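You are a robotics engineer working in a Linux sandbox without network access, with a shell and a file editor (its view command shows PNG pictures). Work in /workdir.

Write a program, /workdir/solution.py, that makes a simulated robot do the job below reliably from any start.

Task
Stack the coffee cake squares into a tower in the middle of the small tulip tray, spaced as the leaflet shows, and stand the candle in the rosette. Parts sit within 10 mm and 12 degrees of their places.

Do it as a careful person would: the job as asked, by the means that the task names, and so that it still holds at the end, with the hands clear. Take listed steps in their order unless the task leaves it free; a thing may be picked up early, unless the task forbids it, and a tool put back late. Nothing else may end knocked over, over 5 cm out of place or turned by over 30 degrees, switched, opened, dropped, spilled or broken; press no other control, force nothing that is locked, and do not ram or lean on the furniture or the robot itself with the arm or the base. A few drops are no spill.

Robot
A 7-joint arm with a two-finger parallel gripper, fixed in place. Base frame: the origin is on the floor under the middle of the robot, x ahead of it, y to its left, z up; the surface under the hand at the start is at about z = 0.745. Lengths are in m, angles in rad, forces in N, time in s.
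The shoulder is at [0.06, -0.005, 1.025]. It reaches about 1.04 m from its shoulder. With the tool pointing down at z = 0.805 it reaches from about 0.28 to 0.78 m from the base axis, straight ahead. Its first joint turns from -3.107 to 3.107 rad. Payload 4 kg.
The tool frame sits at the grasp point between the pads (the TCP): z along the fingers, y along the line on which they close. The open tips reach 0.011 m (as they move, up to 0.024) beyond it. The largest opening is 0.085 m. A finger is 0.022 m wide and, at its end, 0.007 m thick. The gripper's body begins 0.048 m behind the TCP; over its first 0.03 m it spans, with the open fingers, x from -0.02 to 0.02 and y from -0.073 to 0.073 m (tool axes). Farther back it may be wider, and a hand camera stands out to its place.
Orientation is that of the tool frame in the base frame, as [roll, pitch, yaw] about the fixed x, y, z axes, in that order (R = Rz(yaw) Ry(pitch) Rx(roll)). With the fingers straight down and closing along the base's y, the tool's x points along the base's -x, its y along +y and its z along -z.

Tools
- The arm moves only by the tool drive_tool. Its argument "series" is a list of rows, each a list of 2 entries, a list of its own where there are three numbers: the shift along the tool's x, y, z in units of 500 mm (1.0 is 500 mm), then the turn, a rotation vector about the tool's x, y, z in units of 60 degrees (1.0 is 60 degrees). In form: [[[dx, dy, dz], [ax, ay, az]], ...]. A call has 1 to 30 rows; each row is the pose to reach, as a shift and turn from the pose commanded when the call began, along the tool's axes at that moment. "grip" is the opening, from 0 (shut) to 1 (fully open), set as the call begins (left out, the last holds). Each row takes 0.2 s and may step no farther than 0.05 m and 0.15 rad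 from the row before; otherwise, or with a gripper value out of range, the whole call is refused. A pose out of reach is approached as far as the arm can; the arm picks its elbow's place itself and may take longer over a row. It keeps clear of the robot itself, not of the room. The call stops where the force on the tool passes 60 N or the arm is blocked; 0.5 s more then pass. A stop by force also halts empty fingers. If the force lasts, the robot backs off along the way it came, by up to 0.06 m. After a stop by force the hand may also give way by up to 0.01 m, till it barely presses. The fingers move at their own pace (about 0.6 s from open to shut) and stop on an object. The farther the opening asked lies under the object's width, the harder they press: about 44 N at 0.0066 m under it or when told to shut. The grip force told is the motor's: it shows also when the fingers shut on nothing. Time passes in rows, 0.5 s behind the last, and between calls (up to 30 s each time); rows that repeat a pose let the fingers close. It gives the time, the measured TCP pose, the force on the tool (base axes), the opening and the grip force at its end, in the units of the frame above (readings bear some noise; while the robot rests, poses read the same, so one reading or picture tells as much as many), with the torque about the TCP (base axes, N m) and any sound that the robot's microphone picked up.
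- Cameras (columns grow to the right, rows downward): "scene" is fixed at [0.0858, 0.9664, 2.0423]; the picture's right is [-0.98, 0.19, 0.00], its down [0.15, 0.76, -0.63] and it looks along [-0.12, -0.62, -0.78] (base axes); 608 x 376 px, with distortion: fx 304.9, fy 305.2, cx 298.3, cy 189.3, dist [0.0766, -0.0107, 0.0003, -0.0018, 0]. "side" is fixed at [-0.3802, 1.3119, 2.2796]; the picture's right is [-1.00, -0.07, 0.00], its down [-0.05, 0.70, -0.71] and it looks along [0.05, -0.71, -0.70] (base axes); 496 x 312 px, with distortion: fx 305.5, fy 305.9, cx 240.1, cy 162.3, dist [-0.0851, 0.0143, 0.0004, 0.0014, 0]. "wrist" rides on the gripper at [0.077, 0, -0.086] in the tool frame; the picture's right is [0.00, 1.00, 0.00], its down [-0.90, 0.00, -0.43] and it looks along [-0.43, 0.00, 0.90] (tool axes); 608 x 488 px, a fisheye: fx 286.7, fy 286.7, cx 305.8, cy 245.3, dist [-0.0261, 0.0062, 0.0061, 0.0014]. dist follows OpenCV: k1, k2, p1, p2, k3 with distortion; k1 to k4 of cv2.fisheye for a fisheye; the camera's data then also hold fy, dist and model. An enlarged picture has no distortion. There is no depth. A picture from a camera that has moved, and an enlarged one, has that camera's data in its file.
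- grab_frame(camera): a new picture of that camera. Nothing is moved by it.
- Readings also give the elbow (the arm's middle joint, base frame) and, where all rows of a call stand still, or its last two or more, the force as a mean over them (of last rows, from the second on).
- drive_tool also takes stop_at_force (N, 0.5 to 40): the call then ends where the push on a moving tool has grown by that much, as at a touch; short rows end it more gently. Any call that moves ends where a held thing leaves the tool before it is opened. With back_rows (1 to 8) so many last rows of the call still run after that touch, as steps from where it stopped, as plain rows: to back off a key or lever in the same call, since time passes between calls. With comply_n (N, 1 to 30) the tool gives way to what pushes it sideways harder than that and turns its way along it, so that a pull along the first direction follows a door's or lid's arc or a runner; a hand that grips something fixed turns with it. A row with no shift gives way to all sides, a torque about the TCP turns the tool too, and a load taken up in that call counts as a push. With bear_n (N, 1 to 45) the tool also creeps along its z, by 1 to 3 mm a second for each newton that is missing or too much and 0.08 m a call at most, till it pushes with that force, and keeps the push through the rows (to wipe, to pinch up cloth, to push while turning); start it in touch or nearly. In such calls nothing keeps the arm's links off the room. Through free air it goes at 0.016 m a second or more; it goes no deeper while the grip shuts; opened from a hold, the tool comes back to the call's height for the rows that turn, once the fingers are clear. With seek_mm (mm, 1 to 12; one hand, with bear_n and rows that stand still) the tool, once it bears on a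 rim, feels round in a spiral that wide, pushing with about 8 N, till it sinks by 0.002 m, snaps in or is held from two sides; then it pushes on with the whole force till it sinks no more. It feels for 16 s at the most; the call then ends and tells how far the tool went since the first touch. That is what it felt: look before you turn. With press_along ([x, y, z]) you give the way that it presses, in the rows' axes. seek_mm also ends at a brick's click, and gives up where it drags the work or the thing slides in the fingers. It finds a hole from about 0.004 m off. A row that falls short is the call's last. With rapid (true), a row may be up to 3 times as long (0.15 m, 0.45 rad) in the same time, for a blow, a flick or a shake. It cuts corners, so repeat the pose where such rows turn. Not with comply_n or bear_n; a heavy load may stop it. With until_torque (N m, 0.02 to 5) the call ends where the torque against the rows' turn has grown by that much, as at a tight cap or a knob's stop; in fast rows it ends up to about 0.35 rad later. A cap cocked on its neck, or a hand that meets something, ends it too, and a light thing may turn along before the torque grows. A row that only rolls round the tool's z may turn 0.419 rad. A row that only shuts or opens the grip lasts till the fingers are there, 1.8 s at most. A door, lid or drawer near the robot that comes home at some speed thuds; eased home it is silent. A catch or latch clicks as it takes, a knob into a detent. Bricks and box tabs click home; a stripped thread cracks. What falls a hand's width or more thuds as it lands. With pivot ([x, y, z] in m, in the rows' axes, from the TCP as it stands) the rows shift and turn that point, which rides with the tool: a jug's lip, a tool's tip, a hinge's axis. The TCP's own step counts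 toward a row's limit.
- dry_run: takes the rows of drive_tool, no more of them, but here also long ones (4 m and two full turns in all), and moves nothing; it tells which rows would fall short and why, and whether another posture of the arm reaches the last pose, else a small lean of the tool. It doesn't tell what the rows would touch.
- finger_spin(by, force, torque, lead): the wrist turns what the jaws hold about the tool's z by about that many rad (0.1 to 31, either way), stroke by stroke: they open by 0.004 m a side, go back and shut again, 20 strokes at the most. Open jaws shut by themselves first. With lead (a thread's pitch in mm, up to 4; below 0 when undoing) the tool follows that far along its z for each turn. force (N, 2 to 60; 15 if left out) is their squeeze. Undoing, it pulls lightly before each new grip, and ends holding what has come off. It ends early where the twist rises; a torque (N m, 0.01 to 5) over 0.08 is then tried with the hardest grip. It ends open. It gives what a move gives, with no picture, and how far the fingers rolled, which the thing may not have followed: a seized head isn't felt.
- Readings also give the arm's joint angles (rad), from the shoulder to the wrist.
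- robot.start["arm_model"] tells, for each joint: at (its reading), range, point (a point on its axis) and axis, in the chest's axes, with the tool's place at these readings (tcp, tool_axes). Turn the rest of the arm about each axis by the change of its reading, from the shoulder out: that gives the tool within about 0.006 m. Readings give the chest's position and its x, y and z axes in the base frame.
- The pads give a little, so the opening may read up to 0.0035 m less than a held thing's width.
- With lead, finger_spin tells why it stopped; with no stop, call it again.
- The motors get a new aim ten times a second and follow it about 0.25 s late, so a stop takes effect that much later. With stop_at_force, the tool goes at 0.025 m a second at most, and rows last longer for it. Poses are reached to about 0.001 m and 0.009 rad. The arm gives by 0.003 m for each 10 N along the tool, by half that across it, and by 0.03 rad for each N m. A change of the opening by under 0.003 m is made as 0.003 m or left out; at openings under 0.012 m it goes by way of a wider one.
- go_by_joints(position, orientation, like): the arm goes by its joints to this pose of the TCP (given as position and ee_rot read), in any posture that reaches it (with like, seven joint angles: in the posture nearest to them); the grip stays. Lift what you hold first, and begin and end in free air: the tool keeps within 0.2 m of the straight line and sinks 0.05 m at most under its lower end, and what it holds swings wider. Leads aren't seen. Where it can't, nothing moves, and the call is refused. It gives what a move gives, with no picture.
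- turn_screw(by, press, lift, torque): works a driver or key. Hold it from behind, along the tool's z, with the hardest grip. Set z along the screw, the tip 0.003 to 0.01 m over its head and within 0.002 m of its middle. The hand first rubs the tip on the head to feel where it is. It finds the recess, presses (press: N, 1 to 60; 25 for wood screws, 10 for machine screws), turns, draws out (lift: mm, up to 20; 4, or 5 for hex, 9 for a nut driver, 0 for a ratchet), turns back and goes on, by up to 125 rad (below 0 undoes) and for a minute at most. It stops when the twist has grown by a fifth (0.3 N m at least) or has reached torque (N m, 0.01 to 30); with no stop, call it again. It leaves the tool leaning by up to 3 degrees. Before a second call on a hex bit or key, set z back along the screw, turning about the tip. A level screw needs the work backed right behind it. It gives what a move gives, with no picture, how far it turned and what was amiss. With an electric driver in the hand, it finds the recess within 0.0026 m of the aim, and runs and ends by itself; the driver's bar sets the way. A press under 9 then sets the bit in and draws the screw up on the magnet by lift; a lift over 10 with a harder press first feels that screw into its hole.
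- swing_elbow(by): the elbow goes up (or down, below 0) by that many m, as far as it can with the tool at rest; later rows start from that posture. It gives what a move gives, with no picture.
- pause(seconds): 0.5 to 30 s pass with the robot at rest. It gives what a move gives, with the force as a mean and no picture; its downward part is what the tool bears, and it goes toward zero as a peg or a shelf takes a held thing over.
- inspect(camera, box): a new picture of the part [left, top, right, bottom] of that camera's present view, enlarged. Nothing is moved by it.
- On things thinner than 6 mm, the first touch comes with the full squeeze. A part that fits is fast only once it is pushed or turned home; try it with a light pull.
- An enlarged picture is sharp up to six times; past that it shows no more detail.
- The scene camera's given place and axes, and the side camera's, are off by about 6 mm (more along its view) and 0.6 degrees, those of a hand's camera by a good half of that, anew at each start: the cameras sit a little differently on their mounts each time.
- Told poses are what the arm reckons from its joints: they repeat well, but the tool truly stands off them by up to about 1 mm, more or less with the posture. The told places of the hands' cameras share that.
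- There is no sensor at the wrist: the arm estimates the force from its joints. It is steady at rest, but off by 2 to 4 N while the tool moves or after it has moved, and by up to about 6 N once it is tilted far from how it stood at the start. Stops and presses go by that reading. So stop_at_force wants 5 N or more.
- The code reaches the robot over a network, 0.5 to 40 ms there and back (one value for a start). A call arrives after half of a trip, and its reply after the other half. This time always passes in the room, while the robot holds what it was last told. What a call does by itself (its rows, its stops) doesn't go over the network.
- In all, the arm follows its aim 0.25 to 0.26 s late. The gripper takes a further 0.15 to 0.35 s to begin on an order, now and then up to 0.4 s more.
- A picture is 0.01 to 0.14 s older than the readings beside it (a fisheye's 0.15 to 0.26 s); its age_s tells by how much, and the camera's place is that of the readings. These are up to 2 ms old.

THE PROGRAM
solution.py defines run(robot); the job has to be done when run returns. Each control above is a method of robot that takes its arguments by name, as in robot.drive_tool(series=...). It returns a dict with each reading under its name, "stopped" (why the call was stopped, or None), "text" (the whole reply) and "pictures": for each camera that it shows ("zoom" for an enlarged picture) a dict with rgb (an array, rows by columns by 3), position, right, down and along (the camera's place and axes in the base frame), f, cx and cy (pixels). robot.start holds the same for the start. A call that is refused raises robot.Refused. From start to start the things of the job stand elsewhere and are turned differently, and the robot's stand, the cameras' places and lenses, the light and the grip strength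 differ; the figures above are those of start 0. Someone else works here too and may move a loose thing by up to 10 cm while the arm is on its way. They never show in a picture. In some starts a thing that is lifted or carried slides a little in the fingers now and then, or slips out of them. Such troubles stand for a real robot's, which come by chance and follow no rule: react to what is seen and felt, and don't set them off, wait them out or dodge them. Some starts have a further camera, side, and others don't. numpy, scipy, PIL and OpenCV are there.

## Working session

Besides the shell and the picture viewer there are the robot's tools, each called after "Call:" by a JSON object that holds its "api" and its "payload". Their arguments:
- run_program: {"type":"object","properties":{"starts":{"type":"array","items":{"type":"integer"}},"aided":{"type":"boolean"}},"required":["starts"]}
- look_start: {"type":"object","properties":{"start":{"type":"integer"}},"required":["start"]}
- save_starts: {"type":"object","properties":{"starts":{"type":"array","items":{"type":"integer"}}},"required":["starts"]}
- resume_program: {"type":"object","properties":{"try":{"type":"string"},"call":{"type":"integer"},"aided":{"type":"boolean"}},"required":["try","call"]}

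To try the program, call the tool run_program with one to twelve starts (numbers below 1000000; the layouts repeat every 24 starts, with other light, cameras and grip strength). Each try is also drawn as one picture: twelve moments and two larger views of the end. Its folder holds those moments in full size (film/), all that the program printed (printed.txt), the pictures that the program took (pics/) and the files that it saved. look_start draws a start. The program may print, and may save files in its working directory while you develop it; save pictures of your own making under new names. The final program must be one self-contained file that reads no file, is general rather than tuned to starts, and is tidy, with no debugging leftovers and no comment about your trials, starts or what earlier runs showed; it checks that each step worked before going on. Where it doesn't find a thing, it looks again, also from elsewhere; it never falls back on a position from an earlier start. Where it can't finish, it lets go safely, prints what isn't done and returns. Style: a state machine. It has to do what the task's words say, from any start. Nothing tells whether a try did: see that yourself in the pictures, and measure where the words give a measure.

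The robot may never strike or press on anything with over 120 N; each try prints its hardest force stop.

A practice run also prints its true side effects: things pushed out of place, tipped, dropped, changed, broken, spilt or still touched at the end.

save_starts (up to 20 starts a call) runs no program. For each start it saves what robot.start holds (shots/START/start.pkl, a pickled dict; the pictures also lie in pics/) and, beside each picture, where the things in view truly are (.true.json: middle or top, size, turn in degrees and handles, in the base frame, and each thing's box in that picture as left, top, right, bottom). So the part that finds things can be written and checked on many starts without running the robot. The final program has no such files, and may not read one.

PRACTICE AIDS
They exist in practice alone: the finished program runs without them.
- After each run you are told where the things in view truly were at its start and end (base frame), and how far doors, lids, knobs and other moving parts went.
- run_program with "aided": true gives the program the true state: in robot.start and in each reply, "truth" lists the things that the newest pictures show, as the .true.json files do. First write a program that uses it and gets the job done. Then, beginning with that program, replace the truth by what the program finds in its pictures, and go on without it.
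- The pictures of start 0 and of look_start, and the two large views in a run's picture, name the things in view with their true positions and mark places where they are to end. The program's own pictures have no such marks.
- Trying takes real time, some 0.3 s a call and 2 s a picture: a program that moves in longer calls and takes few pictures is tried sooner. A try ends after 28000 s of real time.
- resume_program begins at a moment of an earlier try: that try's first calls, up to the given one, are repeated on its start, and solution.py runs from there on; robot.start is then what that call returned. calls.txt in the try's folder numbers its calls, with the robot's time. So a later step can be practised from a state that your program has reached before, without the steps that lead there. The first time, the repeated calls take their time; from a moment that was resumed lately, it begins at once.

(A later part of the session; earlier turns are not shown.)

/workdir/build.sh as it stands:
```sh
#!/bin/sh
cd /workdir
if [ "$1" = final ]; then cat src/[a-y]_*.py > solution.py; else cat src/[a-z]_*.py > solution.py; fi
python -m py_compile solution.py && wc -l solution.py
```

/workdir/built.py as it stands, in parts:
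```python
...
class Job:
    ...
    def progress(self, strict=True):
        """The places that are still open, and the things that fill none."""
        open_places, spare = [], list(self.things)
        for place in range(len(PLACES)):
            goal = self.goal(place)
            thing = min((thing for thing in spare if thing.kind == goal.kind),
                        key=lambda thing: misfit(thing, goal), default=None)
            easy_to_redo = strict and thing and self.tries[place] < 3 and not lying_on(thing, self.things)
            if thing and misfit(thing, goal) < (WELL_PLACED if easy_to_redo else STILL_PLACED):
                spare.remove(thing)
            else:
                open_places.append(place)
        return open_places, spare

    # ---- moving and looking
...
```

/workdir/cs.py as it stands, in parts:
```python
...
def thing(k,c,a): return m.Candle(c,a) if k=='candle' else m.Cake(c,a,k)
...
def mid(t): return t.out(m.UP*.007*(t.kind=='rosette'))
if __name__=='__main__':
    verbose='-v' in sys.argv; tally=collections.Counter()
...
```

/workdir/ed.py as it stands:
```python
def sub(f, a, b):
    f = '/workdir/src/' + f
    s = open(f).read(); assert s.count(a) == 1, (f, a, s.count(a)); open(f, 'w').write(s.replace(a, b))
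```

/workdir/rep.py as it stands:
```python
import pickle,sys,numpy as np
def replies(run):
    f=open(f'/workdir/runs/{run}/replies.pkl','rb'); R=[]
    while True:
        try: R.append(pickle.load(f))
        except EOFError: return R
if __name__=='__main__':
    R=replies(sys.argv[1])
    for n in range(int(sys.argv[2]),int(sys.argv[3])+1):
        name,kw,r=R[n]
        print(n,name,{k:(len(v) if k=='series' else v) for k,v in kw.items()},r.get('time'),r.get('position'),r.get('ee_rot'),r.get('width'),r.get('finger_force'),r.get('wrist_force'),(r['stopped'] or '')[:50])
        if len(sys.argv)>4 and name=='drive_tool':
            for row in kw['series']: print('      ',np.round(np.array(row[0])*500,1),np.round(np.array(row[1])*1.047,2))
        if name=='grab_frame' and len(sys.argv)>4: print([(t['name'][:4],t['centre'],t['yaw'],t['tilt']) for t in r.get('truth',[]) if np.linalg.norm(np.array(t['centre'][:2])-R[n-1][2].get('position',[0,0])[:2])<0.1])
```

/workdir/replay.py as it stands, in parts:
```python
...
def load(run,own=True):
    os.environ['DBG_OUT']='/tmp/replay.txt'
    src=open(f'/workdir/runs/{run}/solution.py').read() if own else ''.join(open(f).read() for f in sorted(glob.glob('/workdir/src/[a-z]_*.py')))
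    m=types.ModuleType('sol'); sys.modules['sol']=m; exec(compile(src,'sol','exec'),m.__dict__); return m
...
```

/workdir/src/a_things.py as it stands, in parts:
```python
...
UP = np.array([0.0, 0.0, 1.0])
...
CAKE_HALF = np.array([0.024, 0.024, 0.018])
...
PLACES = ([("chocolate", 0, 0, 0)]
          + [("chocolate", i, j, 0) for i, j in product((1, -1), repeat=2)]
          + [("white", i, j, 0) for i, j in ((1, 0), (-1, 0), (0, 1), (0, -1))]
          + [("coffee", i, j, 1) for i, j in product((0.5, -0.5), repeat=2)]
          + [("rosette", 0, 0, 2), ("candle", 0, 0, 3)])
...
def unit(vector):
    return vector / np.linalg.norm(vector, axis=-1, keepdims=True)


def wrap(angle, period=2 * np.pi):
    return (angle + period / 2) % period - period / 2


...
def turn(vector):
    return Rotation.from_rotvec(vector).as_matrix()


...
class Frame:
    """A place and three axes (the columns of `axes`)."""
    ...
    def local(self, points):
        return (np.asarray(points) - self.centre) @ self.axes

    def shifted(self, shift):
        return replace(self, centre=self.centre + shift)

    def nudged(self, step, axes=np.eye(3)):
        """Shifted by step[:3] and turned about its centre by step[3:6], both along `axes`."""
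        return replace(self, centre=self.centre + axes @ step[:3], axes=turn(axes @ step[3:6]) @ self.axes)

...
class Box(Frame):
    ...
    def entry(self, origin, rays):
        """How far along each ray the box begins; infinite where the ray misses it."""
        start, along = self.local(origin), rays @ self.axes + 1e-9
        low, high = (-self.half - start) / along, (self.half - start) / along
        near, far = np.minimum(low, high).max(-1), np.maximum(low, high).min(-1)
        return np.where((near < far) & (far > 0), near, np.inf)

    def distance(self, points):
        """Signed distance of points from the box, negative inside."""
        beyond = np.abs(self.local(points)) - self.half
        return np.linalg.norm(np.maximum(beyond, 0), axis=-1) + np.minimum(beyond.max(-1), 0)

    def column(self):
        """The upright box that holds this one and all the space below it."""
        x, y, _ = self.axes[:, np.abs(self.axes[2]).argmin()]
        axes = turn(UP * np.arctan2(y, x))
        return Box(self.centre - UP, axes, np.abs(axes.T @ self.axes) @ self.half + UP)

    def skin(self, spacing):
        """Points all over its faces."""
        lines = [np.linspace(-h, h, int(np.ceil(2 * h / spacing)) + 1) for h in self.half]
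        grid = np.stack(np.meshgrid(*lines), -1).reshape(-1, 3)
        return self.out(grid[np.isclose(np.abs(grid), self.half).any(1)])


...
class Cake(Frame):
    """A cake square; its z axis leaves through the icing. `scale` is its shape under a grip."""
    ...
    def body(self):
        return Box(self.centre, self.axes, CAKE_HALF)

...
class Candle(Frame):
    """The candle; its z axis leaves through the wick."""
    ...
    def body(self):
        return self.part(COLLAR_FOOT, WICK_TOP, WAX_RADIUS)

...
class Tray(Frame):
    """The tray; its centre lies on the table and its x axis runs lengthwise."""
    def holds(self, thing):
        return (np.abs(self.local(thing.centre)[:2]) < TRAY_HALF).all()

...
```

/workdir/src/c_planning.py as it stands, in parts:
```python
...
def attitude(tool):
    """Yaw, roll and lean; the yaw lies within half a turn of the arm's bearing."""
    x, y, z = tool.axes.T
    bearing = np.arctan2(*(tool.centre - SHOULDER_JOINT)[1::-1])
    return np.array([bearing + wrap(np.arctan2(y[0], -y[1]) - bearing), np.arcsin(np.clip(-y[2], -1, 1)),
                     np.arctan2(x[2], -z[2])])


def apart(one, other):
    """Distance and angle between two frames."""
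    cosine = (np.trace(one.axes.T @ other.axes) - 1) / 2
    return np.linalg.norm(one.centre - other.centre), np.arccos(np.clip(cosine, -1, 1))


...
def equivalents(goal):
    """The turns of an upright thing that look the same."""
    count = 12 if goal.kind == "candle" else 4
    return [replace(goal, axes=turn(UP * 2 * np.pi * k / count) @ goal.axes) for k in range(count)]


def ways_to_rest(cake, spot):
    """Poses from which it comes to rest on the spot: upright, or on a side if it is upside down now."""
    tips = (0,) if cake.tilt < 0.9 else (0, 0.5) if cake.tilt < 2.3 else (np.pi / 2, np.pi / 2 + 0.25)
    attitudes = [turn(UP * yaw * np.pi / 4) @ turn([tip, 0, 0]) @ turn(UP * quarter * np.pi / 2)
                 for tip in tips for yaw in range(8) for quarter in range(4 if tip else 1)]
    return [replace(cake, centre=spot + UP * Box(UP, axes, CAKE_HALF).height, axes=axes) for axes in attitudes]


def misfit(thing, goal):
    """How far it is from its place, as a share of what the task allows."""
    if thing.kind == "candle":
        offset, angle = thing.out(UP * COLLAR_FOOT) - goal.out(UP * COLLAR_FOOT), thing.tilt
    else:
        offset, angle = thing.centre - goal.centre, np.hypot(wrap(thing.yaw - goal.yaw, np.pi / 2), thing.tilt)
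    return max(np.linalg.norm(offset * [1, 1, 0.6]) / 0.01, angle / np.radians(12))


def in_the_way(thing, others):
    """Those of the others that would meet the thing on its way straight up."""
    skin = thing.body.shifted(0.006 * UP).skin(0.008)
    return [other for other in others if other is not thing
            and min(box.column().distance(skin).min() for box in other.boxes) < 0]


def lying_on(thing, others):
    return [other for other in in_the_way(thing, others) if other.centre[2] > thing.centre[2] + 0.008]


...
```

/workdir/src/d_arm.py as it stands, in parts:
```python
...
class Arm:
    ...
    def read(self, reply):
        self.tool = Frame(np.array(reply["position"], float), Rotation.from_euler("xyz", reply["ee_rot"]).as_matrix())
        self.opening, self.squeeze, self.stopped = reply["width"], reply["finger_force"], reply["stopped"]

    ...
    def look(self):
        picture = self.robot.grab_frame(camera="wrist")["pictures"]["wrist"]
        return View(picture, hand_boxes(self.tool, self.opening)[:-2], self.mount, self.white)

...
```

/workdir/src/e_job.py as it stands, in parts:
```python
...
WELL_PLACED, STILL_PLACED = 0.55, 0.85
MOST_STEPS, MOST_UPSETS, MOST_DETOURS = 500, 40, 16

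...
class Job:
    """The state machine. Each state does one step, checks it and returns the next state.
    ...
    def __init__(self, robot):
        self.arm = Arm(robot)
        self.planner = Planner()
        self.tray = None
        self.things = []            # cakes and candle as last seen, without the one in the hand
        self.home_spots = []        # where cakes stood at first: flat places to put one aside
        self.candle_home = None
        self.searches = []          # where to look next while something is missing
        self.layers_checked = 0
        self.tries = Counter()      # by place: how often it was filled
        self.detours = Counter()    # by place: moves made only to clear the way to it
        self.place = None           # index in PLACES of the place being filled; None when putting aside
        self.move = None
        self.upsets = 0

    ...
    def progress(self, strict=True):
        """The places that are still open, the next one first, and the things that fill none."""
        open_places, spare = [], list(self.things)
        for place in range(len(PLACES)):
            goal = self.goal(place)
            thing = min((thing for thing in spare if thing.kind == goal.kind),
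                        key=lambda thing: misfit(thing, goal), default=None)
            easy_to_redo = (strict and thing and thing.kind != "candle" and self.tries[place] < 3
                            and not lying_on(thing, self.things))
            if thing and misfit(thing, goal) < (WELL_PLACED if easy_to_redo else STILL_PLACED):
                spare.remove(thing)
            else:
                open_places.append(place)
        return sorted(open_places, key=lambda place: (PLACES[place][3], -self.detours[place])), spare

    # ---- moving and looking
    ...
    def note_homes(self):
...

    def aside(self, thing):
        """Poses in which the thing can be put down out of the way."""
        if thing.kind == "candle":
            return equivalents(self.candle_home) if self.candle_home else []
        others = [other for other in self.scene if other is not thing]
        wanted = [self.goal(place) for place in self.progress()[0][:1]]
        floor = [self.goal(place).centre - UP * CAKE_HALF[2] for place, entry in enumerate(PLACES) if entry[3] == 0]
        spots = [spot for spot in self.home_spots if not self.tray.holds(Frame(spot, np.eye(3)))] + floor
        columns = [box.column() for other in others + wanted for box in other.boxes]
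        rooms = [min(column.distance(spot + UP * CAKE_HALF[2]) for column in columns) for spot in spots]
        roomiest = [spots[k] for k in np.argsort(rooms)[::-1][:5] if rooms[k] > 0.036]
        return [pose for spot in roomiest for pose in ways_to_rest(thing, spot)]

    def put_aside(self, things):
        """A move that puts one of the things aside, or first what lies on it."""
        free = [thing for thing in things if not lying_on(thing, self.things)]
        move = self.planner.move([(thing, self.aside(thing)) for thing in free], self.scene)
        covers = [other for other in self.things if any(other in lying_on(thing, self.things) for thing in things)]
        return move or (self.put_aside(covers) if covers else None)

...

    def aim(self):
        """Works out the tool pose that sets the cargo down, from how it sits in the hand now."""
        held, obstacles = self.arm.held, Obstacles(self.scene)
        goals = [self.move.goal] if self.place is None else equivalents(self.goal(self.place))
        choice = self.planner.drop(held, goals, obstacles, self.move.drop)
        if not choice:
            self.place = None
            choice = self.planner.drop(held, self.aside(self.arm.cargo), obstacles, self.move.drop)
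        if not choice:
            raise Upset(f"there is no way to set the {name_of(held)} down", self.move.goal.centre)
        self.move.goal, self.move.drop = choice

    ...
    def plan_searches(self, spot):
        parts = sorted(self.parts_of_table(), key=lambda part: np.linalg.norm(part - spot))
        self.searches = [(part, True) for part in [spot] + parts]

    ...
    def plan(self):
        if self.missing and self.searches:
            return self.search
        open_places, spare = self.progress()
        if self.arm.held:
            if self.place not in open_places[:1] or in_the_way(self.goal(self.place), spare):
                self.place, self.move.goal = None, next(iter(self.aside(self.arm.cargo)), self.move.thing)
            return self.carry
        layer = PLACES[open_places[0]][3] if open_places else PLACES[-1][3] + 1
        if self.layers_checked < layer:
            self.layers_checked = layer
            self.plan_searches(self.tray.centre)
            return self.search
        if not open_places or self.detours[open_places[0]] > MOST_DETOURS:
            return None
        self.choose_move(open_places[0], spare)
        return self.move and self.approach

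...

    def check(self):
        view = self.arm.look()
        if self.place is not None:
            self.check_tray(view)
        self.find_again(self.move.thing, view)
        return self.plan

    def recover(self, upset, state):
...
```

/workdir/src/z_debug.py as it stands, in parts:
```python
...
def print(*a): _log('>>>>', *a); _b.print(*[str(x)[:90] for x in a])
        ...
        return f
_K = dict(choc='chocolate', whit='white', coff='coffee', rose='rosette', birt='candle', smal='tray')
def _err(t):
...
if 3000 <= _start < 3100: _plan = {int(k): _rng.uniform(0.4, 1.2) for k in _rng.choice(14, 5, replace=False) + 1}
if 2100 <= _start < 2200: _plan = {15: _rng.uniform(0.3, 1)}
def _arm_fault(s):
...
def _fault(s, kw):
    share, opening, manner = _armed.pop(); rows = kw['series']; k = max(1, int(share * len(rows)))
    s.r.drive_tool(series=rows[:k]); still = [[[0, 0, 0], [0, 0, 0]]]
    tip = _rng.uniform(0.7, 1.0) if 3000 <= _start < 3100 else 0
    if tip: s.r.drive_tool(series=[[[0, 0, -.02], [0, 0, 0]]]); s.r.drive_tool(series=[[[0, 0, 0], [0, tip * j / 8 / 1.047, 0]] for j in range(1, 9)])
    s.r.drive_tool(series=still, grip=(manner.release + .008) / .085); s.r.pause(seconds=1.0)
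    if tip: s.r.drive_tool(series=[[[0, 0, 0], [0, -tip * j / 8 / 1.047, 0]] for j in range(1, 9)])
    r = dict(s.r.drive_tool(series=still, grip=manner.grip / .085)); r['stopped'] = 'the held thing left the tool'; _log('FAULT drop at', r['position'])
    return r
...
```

```bash
cd /workdir; python - <<'E'
from ed import sub
s=open('src/e_job.py').read()
a=s.index('    def put_aside('); b=s.index('    def aim(')
s=s[:a]+'''    def hindrances(self, thing):
        """What lies on the thing, or else the neighbours that keep the hand from it."""
        def frees(other):
            gone = [other] + lying_on(other, self.things)
            return self.planner.move([(thing, self.aside(thing))], [part for part in self.scene if part not in gone])

        near = [other for other in self.things if other is not thing and apart(thing, other)[0] < 0.1]
        return lying_on(thing, self.things) or list(filter(frees, near)) or near

    def put_aside(self, things):
        """A move that puts aside one of the things or, failing that, what hinders one."""
        for _ in range(5):
            free = [thing for thing in things if not lying_on(thing, self.things)]
            move = self.planner.move([(thing, self.aside(thing)) for thing in free], self.scene)
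            if move or not things:
                return move
            things = self.hindrances(things[0])
        return None

    def choose_move(self, place, spare):
        """Fills the place if it can, else clears the way for that. What has strayed onto the tray goes first."""
        goal = self.goal(place)
        stuck = [thing for thing in self.things if self.stuck and apart(thing, self.stuck)[0] < 0.015]
        intruders = [thing for thing in in_the_way(goal, self.things)
                     if thing.kind != "rosette" or goal.kind != "candle"]
        strays = [thing for thing in spare if self.tray.holds(thing) and (thing.tilt > 0.3 or thing.kind == goal.kind)]
        candidates = [thing for thing in intruders or strays or spare if thing.kind == goal.kind]
        free = [] if stuck or len(intruders) > 1 else [one for one in candidates if not lying_on(one, self.things)]
        self.place, self.stuck = place, None
        self.move = self.planner.move([(thing, equivalents(goal)) for thing in free], self.scene)
        crowd = [thing for thing in spare if apart(thing, goal)[0] < 0.08]
        awkward = stuck or intruders or strays or crowd or candidates
        if awkward and not self.move:
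            self.place, self.stuck, self.move = None, awkward[0], self.put_aside(awkward)
            self.detours += 1

'''+s[b:]
open('src/e_job.py','w').write(s)
sub('e_job.py','''        self.detours = Counter()    # by place: moves made only to clear the way to it
''','''        self.detours = 0            # moves made only to clear the way
        self.stuck = None           # the thing that these moves are to free
''')
sub('e_job.py','''        return sorted(open_places, key=lambda place: (PLACES[place][3], -self.detours[place])), spare
''','''        return open_places, spare
''')
sub('e_job.py','self.detours[open_places[0]] > MOST_DETOURS','self.detours > MOST_DETOURS')
sub('e_job.py','= 500, 40, 16','= 500, 40, 30')
sub('e_job.py','''    def check(self):
        view = self.arm.look()
''','''    def check(self):
        """Looks at what was set down; what was let go tilted has toppled, and is looked for from all sides."""
        if self.move.thing.tilt > 0.25:
            self.plan_searches(self.move.thing.centre)
            return self.search
        view = self.arm.look()
''')
E
grep -n "detours" src/*.py; sed -n 340,352p runs/035_start3002/out.txt | cut -c1-170
cat > simplan.py <<'E'
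"""Belief-space test: a thing falls near the tower; how many moves till all is done?"""
from replay import load
import sys,numpy as np,time,collections
m=load(None,own=False); UP=m.UP
np.set_printoptions(precision=1,suppress=True,linewidth=200)
class R:
    start=dict(position=[.5,0,1],ee_rot=[np.pi,0,np.pi],width=.08,finger_force=0,stopped=None)
HOMES=[('chocolate',.655,-.224),('white',.495,-.306),('white',.655,.224),('white',.495,-.224),('chocolate',.575,-.306),('chocolate',.735,-.224),('white',.495,.224),('chocolate',.575,.306),('chocolate',.655,-.306),('coffee',.575,.224),('coffee',.495,.306),('coffee',.735,.306),('coffee',.575,-.224),('rosette',.655,.306)]
def settle(t):
    if t.kind=='candle': return t
    F=np.vstack([t.axes.T,-t.axes.T]); top=F[F[:,2].argmax()]
    if top[2]>.999: return t
    foot=t.centre[2]-t.body.height; ax=np.cross(top,UP); t=t.nudged(np.r_[0,0,0,m.unit(ax)*np.arccos(top[2])])
    return t.shifted(UP*(foot+t.body.height-t.centre[2]))
def trial(seed,verbose=False):
    rs=np.random.default_rng(seed); j=m.Job(R); y0=rs.uniform(-.06,.04)
    j.tray=m.Tray(np.array([rs.uniform(.575,.595),y0,.745]),m.turn(UP*(np.pi/2+rs.uniform(-.07,.07))))
    j.things=[m.Cake(np.array([x,y+y0,.773]),m.turn(UP*rs.uniform(-.1,.1)),k) for k,x,y in HOMES]+[m.Candle(np.array([.735,y0-.306,.811]),np.eye(3))]
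    j.note_homes(); n=rs.integers(0,15)
    for p in range(n+1):
        g=j.goal(p); c=[t for t in j.things if t.kind==g.kind and not j.tray.holds(t)]; t=c[rs.integers(len(c))]; j.things.remove(t)
        if p<n: j.things.append(g.shifted(np.r_[rs.normal(0,.001,2),0]))
    for _ in range(5000):
        tip=rs.choice([0,np.pi/2,np.pi/2,np.pi/2,np.pi]) if t.kind!='candle' else np.pi/2
        yaw=rs.uniform(0,6.3) if rs.random()<.5 else j.tray.yaw+rs.integers(4)*np.pi/2+rs.normal(0,.08)
        if t.kind=='candle': tip+=.04
        t=m.replace(t,centre=np.r_[g.centre[:2]+rs.normal(0,.06,2),1],axes=m.turn(UP*yaw)@m.turn([tip,0,0]))
        rim=j.tray.boxes; floor=.749 if j.tray.holds(t) else (.755 if abs(t.centre[1]-y0)>.17 and t.centre[0]>.45 else .745)
        if t.centre[0]>.76: continue
        t=t.shifted(UP*(floor+min(b.centre[2]-b.height for b in t.boxes)*-1))
        if min(b.distance(np.vstack([q.skin(.006) for q in t.boxes])).min() for o in j.things+[j.tray] for b in o.boxes)>.0005: break
    j.things.append(t); desc='%d: n=%d %s at %s tip %.1f yaw %.0f'%(seed,n,t.kind,j.tray.local(t.centre)*1e3,tip,np.degrees(m.wrap(yaw-j.tray.yaw))); t0=time.time(); moves=0
    while True:
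        op,sp=j.progress()
        if not op: return True,moves-(15-n),desc,time.time()-t0
        if j.detours>12: return False,'loop',desc,time.time()-t0
        j.choose_move(op[0],sp)
        if not j.move: return False,'none after %d'%moves,desc,time.time()-t0
        mv=j.move; moves+=1
        if verbose: print('  ',op[0],j.place,mv.thing.kind,mv.thing.centre*1e3,'t%.0f'%np.degrees(mv.thing.tilt),'->',mv.goal.centre*1e3,'t%.0f'%np.degrees(mv.goal.tilt),np.round(m.attitude(mv.grasp),2).tolist(),np.round(m.attitude(mv.drop),2).tolist(),'%.2f'%mv.cost)
        j.things.remove(mv.thing); j.things.append(settle(mv.goal))
if __name__=='__main__':
    if sys.argv[1]=='-v':
        for s in sys.argv[2:]: print(trial(int(s),True))
    else:
        C=collections.Counter()
        for s in range(int(sys.argv[1]),int(sys.argv[2])):
            ok,extra,desc,dt=trial(s); C[extra if ok else 'fail']+=1
            if not ok or extra>4: print(ok,extra,desc,'%.0fs'%dt,flush=True)
        print(dict(C))
E
(timeout 500 python simplan.py 0 50 > /tmp/a.txt 2>&1 & timeout 500 python simplan.py 50 100 > /tmp/b.txt 2>&1; wait); cat /tmp/a.txt /tmp/b.txt
```

```text
src/e_job.py:49:        self.detours = 0            # moves made only to clear the way
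src/e_job.py:225:            self.detours += 1
src/e_job.py:288:        if not open_places or self.detours > MOST_DETOURS:
[465 696s] approach
     seen coffe [495 247 773] y1 t0 err [-0.1  1.3 -0.1] y-0 (true tilt 0) c0.85 s0.87 n56
     seen coffe [495 247 773] y0 t0 err [0.1 1.2 0.5] y-1 (true tilt 0) c0.94 s0.93 n56
     seen coffe [495 247 773] y1 t0 err [0.4 1.3 0.5] y-0 (true tilt 0) c0.93 s0.96 n56
[473 705s] grip
     fingers True 0.0441 3.3
     !! call 480 drive_tool stopped in row 2: the held thing left the tool; the commande [] 0.0508 2.6 [0.4, -0.9, -1.9]
     fingers True 0.0444 0.1
     last evidence c0.53 s0.82 n32
>>>> grip: the coffee square slipped out of the fingers
[484 716s] search [494.7 246.5 853.3]
      roset [655 247 771] y-6 t0 err [-0.1  1.3 -1.6] y-0 (true tilt 0)
      coffe [494 247 772] y1 t0 err [-1.4  1.1 -1.3] y1 (true tilt 0)
sol:46: RuntimeWarning: invalid value encountered in divide
Traceback (most recent call last):
  File "/workdir/simplan.py", line 48, in <module>
    ok,extra,desc,dt=trial(s); C[extra if ok else 'fail']+=1
                     ~~~~~^^^
  File "/workdir/simplan.py", line 37, in trial
    j.choose_move(op[0],sp)
    ~~~~~~~~~~~~~^^^^^^^^^^
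  File "sol", line 1605, in f
  File "sol", line 1617, in <lambda>
  File "sol", line 1594, in _err
NameError: name '_R' is not defined. Did you mean: '_b'?
Traceback (most recent call last):
  File "/workdir/simplan.py", line 48, in <module>
    ok,extra,desc,dt=trial(s); C[extra if ok else 'fail']+=1
                     ~~~~~^^^
  File "/workdir/simplan.py", line 37, in trial
    j.choose_move(op[0],sp)
    ~~~~~~~~~~~~~^^^^^^^^^^
  File "sol", line 1605, in f
  File "sol", line 1617, in <lambda>
  File "sol", line 1594, in _err
NameError: name '_R' is not defined. Did you mean: '_b'?
```

```bash
cd /workdir; sed -i 's/^m=load(None,own=False); UP=m.UP/m=load(None,own=False); UP=m.UP; m._err=lambda t:""; np.seterr(all="raise",under="ignore")/' simplan.py; (timeout 550 python simplan.py 0 50 > /tmp/a.txt 2>&1 & timeout 550 python simplan.py 50 100 > /tmp/b.txt 2>&1; wait); cat /tmp/a.txt /tmp/b.txt
```

```text
Traceback (most recent call last):
  File "/workdir/simplan.py", line 48, in <module>
    ok,extra,desc,dt=trial(s); C[extra if ok else 'fail']+=1
                     ~~~~~^^^
  File "/workdir/simplan.py", line 37, in trial
    j.choose_move(op[0],sp)
    ~~~~~~~~~~~~~^^^^^^^^^^
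  File "sol", line 1604, in f
  File "sol", line 1382, in choose_move
  File "sol", line 1005, in move
  File "sol", line 981, in effort
  File "sol", line 810, in raised
  File "sol", line 46, in unit
FloatingPointError: invalid value encountered in divide
Traceback (most recent call last):
  File "/workdir/simplan.py", line 48, in <module>
    ok,extra,desc,dt=trial(s); C[extra if ok else 'fail']+=1
                     ~~~~~^^^
  File "/workdir/simplan.py", line 37, in trial
    j.choose_move(op[0],sp)
    ~~~~~~~~~~~~~^^^^^^^^^^
  File "sol", line 1604, in f
  File "sol", line 1382, in choose_move
  File "sol", line 1005, in move
  File "sol", line 981, in effort
  File "sol", line 810, in raised
  File "sol", line 46, in unit
FloatingPointError: invalid value encountered in divide
```

```bash
cd /workdir; python - <<'E'
from ed import sub
sub('a_things.py','return vector / np.linalg.norm(vector, axis=-1, keepdims=True)','return vector / (np.linalg.norm(vector, axis=-1, keepdims=True) + 1e-15)')
E
(timeout 550 python simplan.py 0 50 > /tmp/a.txt 2>&1 & timeout 550 python simplan.py 50 100 > /tmp/b.txt 2>&1; wait); cat /tmp/a.txt /tmp/b.txt
```

```text
False none after 5 5: n=9 coffee at [ 48.6 151.8  24. ] tip 1.6 yaw -162 2s
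True 13 9: n=14 candle at [-53.5  32.4  10.4] tip 1.6 yaw -89 5s
True 5 38: n=5 white at [-57.8   4.7  22. ] tip 3.1 yaw 180 7s
False none after 6 41: n=14 candle at [-99.2  23.9  10.4] tip 1.6 yaw -173 2s
False none after 5 48: n=14 candle at [  33.6 -155.     6.4] tip 1.6 yaw 42 2s
{np.int64(0): 25, np.int64(1): 13, np.int64(3): 5, 'fail': 3, np.int64(2): 2, np.int64(13): 1, np.int64(5): 1}
False none after 5 66: n=14 candle at [113.7 -25.9  10.4] tip 1.6 yaw 178 2s
False none after 2 85: n=6 white at [-146.5 -167.1   24. ] tip 1.6 yaw -83 1s
False none after 0 95: n=8 white at [ -10.1 -165.5   24. ] tip 1.6 yaw 82 0s
{np.int64(3): 7, np.int64(0): 24, np.int64(1): 13, np.int64(2): 2, np.int64(-1): 1, 'fail': 3}
```

```bash
cd /workdir; python - <<'E'
from ed import sub
sub('c_planning.py','''def misfit(''','''def facing_robot(thing, spot):
    """The fallen thing as it lies, but on the spot and with its top toward the robot, where it is easily righted."""
    x, y, _ = thing.axes[:, 2]
    return replace(thing, centre=spot + UP * thing.body.height, axes=turn(UP * np.arctan2(y, -x)) @ thing.axes)


def misfit(''')
s=open('src/e_job.py').read()
a=s.index('    def aside('); b=s.index('    def choose_move(')
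s=s[:a]+'''    def free_spots(self, thing):
        """The roomiest flat spots, on the boards or the tray, that the next place does not need."""
        others = [other for other in self.scene if other is not thing]
        wanted = [self.goal(place) for place in self.progress()[0][:1]]
        floor = [self.goal(place).centre - UP * CAKE_HALF[2] for place, entry in enumerate(PLACES) if entry[3] == 0]
        spots = [spot for spot in self.home_spots if not self.tray.holds(Frame(spot, np.eye(3)))] + floor
        columns = [box.column() for other in others + wanted for box in other.boxes]
        rooms = [min(column.distance(spot + UP * CAKE_HALF[2]) for column in columns) for spot in spots]
        return [spots[k] for k in np.argsort(rooms)[::-1][:5] if rooms[k] > 0.036]

    def aside(self, thing):
        """Poses in which the thing can be put down out of the way."""
        if thing.kind == "candle":
            return equivalents(self.candle_home) if self.candle_home else []
        return [pose for spot in self.free_spots(thing) for pose in ways_to_rest(thing, spot)]

    def move_aside(self, things, scene):
        """The best move that puts one of the things aside: righted if that can be done, else as it lies."""
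        return (self.planner.move([(thing, self.aside(thing)) for thing in things], scene)
                or self.planner.move([(thing, [facing_robot(thing, spot) for spot in self.free_spots(thing)])
                                      for thing in things if thing.tilt > 0.9], scene))

    def hindrances(self, thing):
        """What lies on the thing, or else the neighbours that keep the hand from it."""
        def frees(other):
            gone = [other] + lying_on(other, self.things)
            return self.move_aside([thing], [part for part in self.scene if part not in gone])

        near = [other for other in self.things if other is not thing and apart(thing, other)[0] < 0.1]
        return lying_on(thing, self.things) or list(filter(frees, near)) or near

    def make_way(self, things):
        """A move that puts aside one of the things or, failing that, what hinders one."""
        for _ in range(5):
            move = self.move_aside([thing for thing in things if not lying_on(thing, self.things)], self.scene)
            if move or not things:
                return move
            things = self.hindrances(things[0])
        return None

'''+s[b:]
s=s.replace('self.put_aside(awkward)','self.make_way(awkward)')
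open('src/e_job.py','w').write(s)
E
python simplan.py -v 5 9 38 41 48 66 85 95 2>&1 | grep -v " 0.0[0-9]$" | cut -c1-170
```

```text
   11 11 coffee [735.  326.5 773. ] t0 -> [559.2 -11.6 803. ] t0 [0.08, -0.0, 0.3] [-1.57, -0.0, 0.3] 0.25
   12 12 coffee [ 655.  -285.5  779. ] t90 -> [623.2 -11.4 803. ] t0 [-3.14, 0.0, -0.42] [1.57, 0.0, 1.15] 1.73
   14 14 candle [ 735.  -285.5  811. ] t0 -> [591.2  20.5 909. ] t0 [2.09, -0.0, -0.3] [-0.0, -0.0, -0.3] 0.17
(True, np.int64(1), '5: n=9 coffee at [ 48.6 151.8  24. ] tip 1.6 yaw -162', 0.5779705047607422)
   13 None coffee [549.   -6.2 803. ] t0 -> [ 495. -279.  773.] t0 [0.01, -0.0, 0.0] [-0.79, -0.0, 0.0] 0.53
   9 None white [581.1 -38.4 767. ] t0 -> [ 655. -279.  773.] t0 [0.01, -0.0, 0.0] [-0.79, -0.0, 0.0] 0.46
   3 None candle [549.1 -26.9 755.4] t92 -> [ 735. -279.  811.] t0 [-1.54, 0.0, -0.42] [0.52, -0.0, 1.19] 1.61
   6 6 white [ 655. -279.  773.] t0 -> [581.7 -37.  767. ] t0 [-0.79, -0.0, 0.0] [0.01, -0.0, 0.0] 0.30
   12 12 coffee [575. 251. 773.] t0 -> [613.2  -4.5 803. ] t0 [0.79, -0.0, 0.0] [0.01, -0.0, 0.0] 0.44
   14 14 candle [ 735. -279.  811.] t0 -> [580.7  27.  909. ] t0 [2.09, -0.0, -0.3] [0.0, -0.0, -0.3] 0.17
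(True, np.int64(13), '9: n=14 candle at [-53.5  32.4  10.4] tip 1.6 yaw -89', 7.247654914855957)
   3 None white [577.1 -69.4 767. ] t180 -> [ 655.  -317.4  782.7] t104 [-1.54, -0.0, -0.42] [-1.57, -0.0, 0.9] 1.48
   5 5 white [655.  212.6 773. ] t0 -> [578.   52.5 767. ] t0 [-0.09, -0.0, 0.0] [0.03, -0.0, 0.0] 0.31
   6 6 white [495.  212.6 773. ] t0 -> [582.  -75.4 767. ] t0 [-0.0, -0.0, 0.0] [0.03, -0.0, 0.0] 0.48
   7 7 white [ 495.  -317.4  773. ] t0 -> [516.  -13.4 767. ] t0 [0.09, -0.0, 0.0] [0.03, -0.0, 0.0] 0.49
   8 None white [ 655.  -317.4  779. ] t90 -> [ 655.  -317.4  782.3] t29 [-1.57, -0.0, -0.1] [0.79, -0.0, 0.97] 1.31
   8 8 white [ 495.  -317.4  773. ] t0 -> [644.   -9.4 767. ] t0 [-0.79, -0.0, 0.0] [-1.54, -0.0, 0.0] 0.31
   12 12 coffee [735.  294.6 773. ] t0 -> [613.  -42.4 803. ] t0 [-0.02, -0.0, 0.2] [0.03, -0.0, 0.2] 0.55
   14 14 candle [ 735.  -317.4  811. ] t0 -> [580.  -11.4 909. ] t0 [-3.14, -0.0, -0.3] [-0.0, -0.0, -0.3] 0.18
(True, np.int64(5), '38: n=5 white at [-57.8   4.7  22. ] tip 3.1 yaw 180', 7.2888383865356445)
   13 None coffee [556.9   5.2 803. ] t0 -> [ 495.  -270.6  773. ] t0 [-0.05, -0.0, 0.0] [-0.79, -0.0, 0.0] 0.55
   11 None white [586.6 -26.8 767. ] t0 -> [ 655.  -188.6  773. ] t0 [1.52, -0.0, 0.0] [-0.0, -0.0, 0.0] 0.99
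   6 None candle [561.3 -62.4 755.4] t92 -> [495.  259.4 761.4] t92 [0.06, -0.0, -0.1] [0.0, 0.0, -0.1] 0.83
   6 6 white [ 655.  -188.6  773. ] t0 -> [587.  -28.5 767. ] t0 [-0.0, -0.0, 0.0] [-0.05, -0.0, 0.0] 0.42
   12 12 coffee [ 575.  -188.6  773. ] t0 -> [620.6   1.8 803. ] t0 [-0.0, -0.0, 0.0] [-0.05, -0.0, 0.0] 0.30
   14 14 candle [495.  259.4 761.4] t92 -> [590.4  35.4 909. ] t0 [3.14, -0.0, -0.3] [1.57, 0.0, 1.31] 1.17
(True, np.int64(9), '41: n=14 candle at [-99.2  23.9  10.4] tip 1.6 yaw -173', 2.8999783992767334)
   14 None candle [741.9  12.7 751.4] t92 -> [575.  284.8 761.4] t92 [-2.41, 0.0, -0.1] [0.0, 0.0, -0.1] 0.54
   14 14 candle [575.  284.8 761.4] t92 -> [586.3 -21.9 909. ] t0 [3.14, -0.0, -0.3] [1.57, -0.0, 1.31] 1.02
(True, np.int64(1), '48: n=14 candle at [  33.6 -155.     6.4] tip 1.6 yaw 42', 0.1451733112335205)
   13 None coffee [623.7  61.9 803. ] t0 -> [ 495.  -273.6  773. ] t0 [1.51, -0.0, 0.0] [-0.79, -0.0, 0.0] 0.77
   10 None chocolate [657.   93.4 767. ] t0 -> [ 655.  -273.6  773. ] t0 [1.51, -0.0, 0.0] [-0.79, -0.0, 0.0] 0.53
   2 None white [590.7  97.8 767. ] t0 -> [ 655.  -191.6  773. ] t0 [-0.06, -0.0, 0.0] [-0.0, -0.0, 0.0] 0.56
(False, 'none after 5', '66: n=14 candle at [113.7 -25.9  10.4] tip 1.6 yaw 178', 2.830444812774658)
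   6 6 white [495.  168.4 773. ] t0 -> [ 584.1 -119.6  767. ] t0 [0.01, -0.0, 0.0] [-0.01, -0.0, 0.0] 0.39
   7 7 white [ 495.  -361.6  773. ] t0 -> [520.4 -55.2 767. ] t0 [0.08, -0.0, 0.0] [-0.01, -0.0, 0.0] 0.49
   8 None white [ 750.8 -202.9  769. ] t90 -> [ 495.  -361.6  779. ] t90 [1.68, -0.0, -0.2] [-0.0, -0.0, -0.2] 0.73
   8 8 white [ 495.  -361.6  779. ] t90 -> [648.4 -55.9 767. ] t0 [-3.14, -0.0, -0.7] [-1.58, -0.0, 0.87] 2.21
   12 12 coffee [735.  250.4 773. ] t0 -> [616.3 -87.7 803. ] t0 [0.09, -0.0, 0.2] [-0.01, -0.0, 0.2] 0.50
   14 14 candle [ 735.  -361.6  811. ] t0 -> [584.4 -55.6 909. ] t0 [2.09, -0.0, -0.42] [-1.05, -0.0, -0.42] 0.21
(True, np.int64(1), '85: n=6 white at [-146.5 -167.1   24. ] tip 1.6 yaw -83', 1.028975486755371)
   8 None white [758.2 -22.3 769. ] t90 -> [ 495.  -311.9  779. ] t90 [-1.74, -0.0, -0.3] [0.0, -0.0, -0.3] 3.37
   8 8 white [ 495.  -311.9  779. ] t90 -> [657.2  -8.3 767. ] t0 [-3.14, -0.0, -0.85] [1.53, -0.0, 0.72] 2.35
   12 12 coffee [735.  300.1 773. ] t0 -> [624.  -39.1 803. ] t0 [-0.03, -0.0, 0.2] [-0.04, -0.0, 0.2] 0.56
   14 14 candle [ 735.  -311.9  811. ] t0 -> [593.3  -5.9 909. ] t0 [-3.14, -0.0, -0.3] [-0.0, -0.0, -0.3] 0.18
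(True, np.int64(1), '95: n=8 white at [ -10.1 -165.5   24. ] tip 1.6 yaw 82', 0.7213144302368164)
```

```bash
cd /workdir; (timeout 550 python simplan.py 100 250 > /tmp/a.txt 2>&1 & timeout 550 python simplan.py 250 400 > /tmp/b.txt 2>&1; wait); grep -v "^True" /tmp/a.txt /tmp/b.txt | sed 's/np.int64//g'; python - <<'E'
from ed import sub
sub('z_debug.py','''if 2100 <= _start < 2200''','''if 3100 <= _start < 3200: _plan = {15: _rng.uniform(0.3, 0.8), 14: _rng.uniform(0.6, 1.2), int(_rng.integers(10, 14)): 1}
if 2100 <= _start < 2200''')
sub('z_debug.py','if 3000 <= _start < 3100 else 0','if 3000 <= _start < 3200 else 0')
E
./build.sh
```

```text
/tmp/a.txt:{(1): 52, (0): 72, (2): 11, (9): 1, (3): 13, (19): 1}
/tmp/b.txt:{(1): 54, (3): 18, (0): 66, (2): 7, (19): 1, (5): 1, (13): 2, (9): 1}
1673 solution.py
```

Call:
{"api": "run_program", "payload": {"starts": [3001,3100,3003,3101], "aided": true}}

```text
start 3001: the program ran to its end; ended at 1284 s after 1054 calls; force stops 0; side effects: none; picture: runs/036_start3001/film.png
truly, at the start (base frame, m): small tulip tray middle [0.59, -0.061, 0.761], turned -94.0 degrees; chocolate-topped cake square middle [0.65, -0.288, 0.773], turned -86.0 degrees; white-iced cake square middle [0.493, -0.374, 0.773], turned -92.0 degrees; white-iced cake square middle [0.655, 0.164, 0.773], turned -91.0 degrees; white-iced cake square middle [0.49, -0.292, 0.773], turned -82.0 degrees; chocolate-topped cake square middle [0.573, -0.372, 0.773], turned -83.0 degrees; chocolate-topped cake square middle [0.73, -0.286, 0.773], turned -84.0 degrees; white-iced cake square middle [0.495, 0.164, 0.773], turned -91.0 degrees; chocolate-topped cake square middle [0.575, 0.246, 0.773], turned -90.0 degrees;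 chocolate-topped cake square middle [0.653, -0.37, 0.773], turned -86.0 degrees; coffee-iced cake square middle [0.575, 0.164, 0.773], turned -96.0 degrees; coffee-iced cake square middle [0.495, 0.246, 0.773], turned -89.0 degrees; coffee-iced cake square middle [0.735, 0.246, 0.773], turned -93.0 degrees; coffee-iced cake square middle [0.57, -0.29, 0.773], turned -83.0 degrees; rosette cake square middle [0.655, 0.246, 0.78], turned -96.0 degrees; birthday candle middle [0.733, -0.368, 0.798], turned -88.0 degrees
truly, at the end (base frame, m): small tulip tray middle [0.59, -0.061, 0.761], turned -94.0 degrees; chocolate-topped cake square middle [0.526, 0.005, 0.767], turned -96.0 degrees; white-iced cake square middle [0.583, -0.127, 0.767], turned -95.0 degrees; white-iced cake square middle [0.593, 0.001, 0.767], turned 179.0 degrees; white-iced cake square middle [0.524, -0.054, 0.767], turned 175.0 degrees; chocolate-topped cake square middle [0.658, -0.001, 0.767], turned -95.0 degrees; chocolate-topped cake square middle [0.646, -0.129, 0.767], turned -5.0 degrees; white-iced cake square middle [0.655, -0.065, 0.767], turned 85.0 degrees; chocolate-topped cake square middle [0.589, -0.061, 0.767], turned -94.0 degrees; chocolate-topped cake square middle [0.52, -0.12, 0.767], turned -5.0 degrees; coffee-iced cake square middle [0.559, -0.027, 0.803], turned -94.0 degrees; coffee-iced cake square middle [0.622, -0.093, 0.803], turned -5.0 degrees; coffee-iced cake square middle [0.555, -0.089, 0.803], turned 175.0 degrees; coffee-iced cake square middle [0.623, -0.033, 0.803], turned -94.0 degrees; rosette cake square middle [0.615, 0.055, 0.778], turned -113.0 degrees; birthday candle middle [0.733, -0.368, 0.798], turned -89.0 degrees
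carry: the chocolate square slipped out of the fingers
carry: the chocolate square slipped out of the fingers
carry: the coffee square slipped out of the fingers
approach: the coffee square is not where it was expected
approach: the coffee square is not where it was expected
carry: the coffee square slipped out of the fingers
carry: the rosette square slipped out of the fingers
search: the arm did not reach its pose
search: the arm did not reach its pose
search: the arm did not reach its pose
search: the arm did not reach its pose
search: the arm did not reach its pose
search: the arm did not reach its pose
search: the arm did not reach its pose
search: the arm did not reach its pose
search: the arm did not reach its pose
search: the arm did not reach its pose
search: the arm did not reach its pose
search: the arm did not reach its pose
search: the arm did not reach its pose
search: the arm did not reach its pose
search: the arm did not reach its pose
search: the arm did not reach its pose
search: the arm did not reach its pose
search: the arm did not reach its pose
search: the arm did not reach its pose
search: the arm did not reach its pose
search: the arm did not reach its pose
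search: the arm did not reach its pose
search: the arm did not reach its pose
search: the arm did not reach its pose
search: the arm did not reach its pose
search: the arm did not reach its pose
search: the arm did not reach its pose
search: the arm did not reach its pose
search: the arm did not reach its pose
search: the arm did not reach its pose
search: the arm did not reach its pose
search: the arm did not reach its pose
search: the arm did not reach its pose
search: the arm did not reach its pose
Not done: rosette in layer 3, candle in layer 4

start 3100: the program ran to its end; ended at 1364 s after 1000 calls; force stops 0; side effects: none; picture: runs/036_start3100/film.png
truly, at the start (base frame, m): small tulip tray middle [0.578, -0.061, 0.761], turned -89.0 degrees; chocolate-topped cake square middle [0.655, -0.284, 0.773], turned -88.0 degrees; white-iced cake square middle [0.495, -0.366, 0.773], turned -94.0 degrees; white-iced cake square middle [0.655, 0.164, 0.773], turned -91.0 degrees; white-iced cake square middle [0.495, -0.284, 0.773], turned -83.0 degrees; chocolate-topped cake square middle [0.575, -0.366, 0.773], turned -84.0 degrees; chocolate-topped cake square middle [0.735, -0.284, 0.773], turned -85.0 degrees; white-iced cake square middle [0.495, 0.164, 0.773], turned -92.0 degrees; chocolate-topped cake square middle [0.575, 0.246, 0.773], turned -90.0 degrees; chocolate-topped cake square middle [0.655, -0.366, 0.773], turned -88.0 degrees; coffee-iced cake square middle [0.575, 0.164, 0.773], turned -96.0 degrees; coffee-iced cake square middle [0.495, 0.246, 0.773], turned -89.0 degrees; coffee-iced cake square middle [0.735, 0.246, 0.773], turned -93.0 degrees; coffee-iced cake square middle [0.575, -0.284, 0.773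], turned -85.0 degrees; rosette cake square middle [0.648, 0.268, 0.78], turned 157.0 degrees; birthday candle middle [0.735, -0.366, 0.798], turned -90.0 degrees
truly, at the end (base frame, m): small tulip tray middle [0.578, -0.061, 0.761], turned -89.0 degrees; chocolate-topped cake square middle [0.655, -0.284, 0.773], turned -45.0 degrees; white-iced cake square middle [0.641, -0.06, 0.767], turned -89.0 degrees; white-iced cake square middle [0.654, 0.163, 0.773], turned -90.0 degrees; white-iced cake square middle [0.512, -0.063, 0.767], turned -179.0 degrees; chocolate-topped cake square middle [0.494, -0.283, 0.773], turned -45.0 degrees; chocolate-topped cake square middle [0.512, -0.002, 0.767], turned -177.0 degrees; white-iced cake square middle [0.577, 0.004, 0.767], turned -89.0 degrees; chocolate-topped cake square middle [0.577, -0.062, 0.767], turned -88.0 degrees; chocolate-topped cake square middle [0.639, 0.004, 0.767], turned -89.0 degrees; coffee-iced cake square middle [0.573, 0.164, 0.773], turned -90.0 degrees; coffee-iced cake square middle [0.493, 0.245, 0.773], turned -45.0 degrees; coffee-iced cake square middle [0.609, -0.028, 0.803], turned -88.0 degrees; coffee-iced cake square middle [0.545, -0.029, 0.803], turned -178.0 degrees; rosette cake square middle [0.574, -0.366, 0.78], turned 45.0 degrees; birthday candle middle [0.596, -0.181, 0.755], turned 80.0 degrees
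carry: the coffee square slipped out of the fingers
carry: the rosette square slipped out of the fingers
approach: the chocolate square is not where it was expected
carry: the candle slipped out of the fingers
approach: the candle is not where it was expected
Not done: chocolate in layer 1, chocolate in layer 1, white in layer 1, coffee in layer 2,

start 3003: the program ran to its end; ended at 602 s after 555 calls; force stops 0; side effects: none; picture: runs/036_start3003/film.png
truly, at the start (base frame, m): small tulip tray middle [0.576, 0.035, 0.761], turned -87.0 degrees; chocolate-topped cake square middle [0.652, -0.192, 0.773], turned -88.0 degrees; white-iced cake square middle [0.492, -0.274, 0.773], turned -94.0 degrees; white-iced cake square middle [0.649, 0.263, 0.773], turned -93.0 degrees; white-iced cake square middle [0.492, -0.192, 0.773], turned -83.0 degrees; chocolate-topped cake square middle [0.572, -0.274, 0.773], turned -84.0 degrees; chocolate-topped cake square middle [0.732, -0.192, 0.773], turned -85.0 degrees; white-iced cake square middle [0.489, 0.269, 0.773], turned -94.0 degrees; chocolate-topped cake square middle [0.573, 0.348, 0.773], turned -92.0 degrees; chocolate-topped cake square middle [0.652, -0.274, 0.773], turned -88.0 degrees; coffee-iced cake square middle [0.569, 0.266, 0.773], turned -99.0 degrees; coffee-iced cake square middle [0.493, 0.351, 0.773], turned -92.0 degrees; coffee-iced cake square middle [0.732, 0.341, 0.773], turned -96.0 degrees; coffee-iced cake square middle [0.572, -0.192, 0.773], turned -85.0 degrees; rosette cake square middle [0.652, 0.345, 0.78], turned -98.0 degrees; birthday candle middle [0.732, -0.274, 0.798], turned -90.0 degrees
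truly, at the end (base frame, m): small tulip tray middle [0.576, 0.035, 0.761], turned -87.0 degrees; chocolate-topped cake square middle [0.574, 0.034, 0.767], turned -87.0 degrees; white-iced cake square middle [0.492, -0.274, 0.773], turned -94.0 degrees; white-iced cake square middle [0.649, 0.263, 0.773], turned -93.0 degrees; white-iced cake square middle [0.492, -0.192, 0.773], turned -83.0 degrees; chocolate-topped cake square middle [0.513, -0.033, 0.767], turned -87.0 degrees; chocolate-topped cake square middle [0.635, 0.102, 0.767], turned 2.0 degrees; white-iced cake square middle [0.489, 0.269, 0.773], turned -94.0 degrees; chocolate-topped cake square middle [0.51, 0.093, 0.767], turned 93.0 degrees; chocolate-topped cake square middle [0.641, -0.026, 0.767], turned -87.0 degrees; coffee-iced cake square middle [0.569, 0.266, 0.773], turned -99.0 degrees; coffee-iced cake square middle [0.491, 0.352, 0.773], turned -93.0 degrees; coffee-iced cake square middle [0.732, 0.341, 0.773], turned -96.0 degrees; coffee-iced cake square middle [0.572, -0.192, 0.773], turned -85.0 degrees; rosette cake square middle [0.652, 0.345, 0.78], turned -98.0 degrees; birthday candle middle [0.732, -0.274, 0.798], turned -90.0 degrees
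carry: the chocolate square slipped out of the fingers
carry: the chocolate square slipped out of the fingers
approach: the chocolate square is not where it was expected
check: the chocolate square is not where it was expected
search: the arm did not reach its pose
search: the arm did not reach its pose
search: the arm did not reach its pose
search: the arm did not reach its pose
search: the arm did not reach its pose
search: the arm did not reach its pose
search: the arm did not reach its pose
search: the arm did not reach its pose
search: the arm did not reach its pose
search: the arm did not reach its pose
search: the arm did not reach its pose
search: the arm did not reach its pose
search: the arm did not reach its pose
search: the arm did not reach its pose
search: the arm did not reach its pose
search: the arm did not reach its pose
search: the arm did not reach its pose
search: the arm did not reach its pose
search: the arm did not reach its pose
search: the arm did not reach its pose
search: the arm did not reach its pose
search: the arm did not reach its pose
search: the arm did not reach its pose
search: the arm did not reach its pose
search: the arm did not reach its pose
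search: the arm did not reach its pose
search: the arm did not reach its pose
search: the arm did not reach its pose
search: the arm did not reach its pose
search: the arm did not reach its pose
search: the arm did not reach its pose
search: the arm did not reach its pose
search: the arm did not reach its pose
search: the arm did not reach its pose
search: the arm did not reach its pose
search: the arm did not reach its pose
search: the arm did not reach its pose
Not done: chocolate in layer 1, white in layer 1, white in layer 1, white in layer 1, whit

start 3101: the program ran to its end; ended at 881 s after 671 calls; force stops 0; side effects: none; picture: runs/036_start3101/film.png
truly, at the start (base frame, m): small tulip tray middle [0.581, -0.06, 0.761], turned -93.0 degrees; chocolate-topped cake square middle [0.653, -0.296, 0.773], turned -92.0 degrees; white-iced cake square middle [0.488, -0.367, 0.773], turned -97.0 degrees; white-iced cake square middle [0.655, 0.164, 0.773], turned -91.0 degrees; white-iced cake square middle [0.493, -0.285, 0.773], turned -87.0 degrees; chocolate-topped cake square middle [0.568, -0.372, 0.773], turned -88.0 degrees; chocolate-topped cake square middle [0.733, -0.301, 0.773], turned -89.0 degrees; white-iced cake square middle [0.495, 0.164, 0.773], turned -91.0 degrees; chocolate-topped cake square middle [0.579, 0.23, 0.773], turned 89.0 degrees; chocolate-topped cake square middle [0.648, -0.377, 0.773], turned -91.0 degrees; coffee-iced cake square middle [0.575, 0.164, 0.773], turned -96.0 degrees; coffee-iced cake square middle [0.495, 0.246, 0.773], turned -89.0 degrees; coffee-iced cake square middle [0.735, 0.246, 0.773], turned -93.0 degrees; coffee-iced cake square middle [0.573, -0.29, 0.773],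 turned -88.0 degrees; rosette cake square middle [0.655, 0.246, 0.78], turned -96.0 degrees; candle board middle [0.61, -0.334, 0.759], turned -94.0 degrees
truly, at the end (base frame, m): small tulip tray middle [0.581, -0.06, 0.761], turned -93.0 degrees; chocolate-topped cake square middle [0.58, -0.06, 0.767], turned -93.0 degrees; white-iced cake square middle [0.515, -0.056, 0.767], turned 177.0 degrees; white-iced cake square middle [0.584, 0.004, 0.767], turned -94.0 degrees; white-iced cake square middle [0.647, -0.063, 0.767], turned 176.0 degrees; chocolate-topped cake square middle [0.516, 0.008, 0.767], turned -94.0 degrees; chocolate-topped cake square middle [0.653, -0.295, 0.773], turned -135.0 degrees; white-iced cake square middle [0.492, -0.283, 0.773], turned -135.0 degrees; chocolate-topped cake square middle [0.513, -0.121, 0.767], turned -3.0 degrees; chocolate-topped cake square middle [0.646, 0.0, 0.767], turned -93.0 degrees; coffee-iced cake square middle [0.55, -0.026, 0.803], turned -93.0 degrees; coffee-iced cake square middle [0.613, -0.03, 0.803], turned -93.0 degrees; coffee-iced cake square middle [0.494, 0.245, 0.773], turned -45.0 degrees; coffee-iced cake square middle [0.654, 0.164, 0.773], turned -90.0 degrees; rosette cake square middle [0.486, -0.367, 0.78], turned -135.0 degrees; birthday candle middle [0.622, -0.211, 0.772], turned 71.0 degrees
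carry: the coffee square slipped out of the fingers
carry: the rosette square slipped out of the fingers
carry: the candle slipped out of the fingers
Not done: chocolate in layer 1, white in layer 1, coffee in layer 2, coffee in layer 2, ro
```

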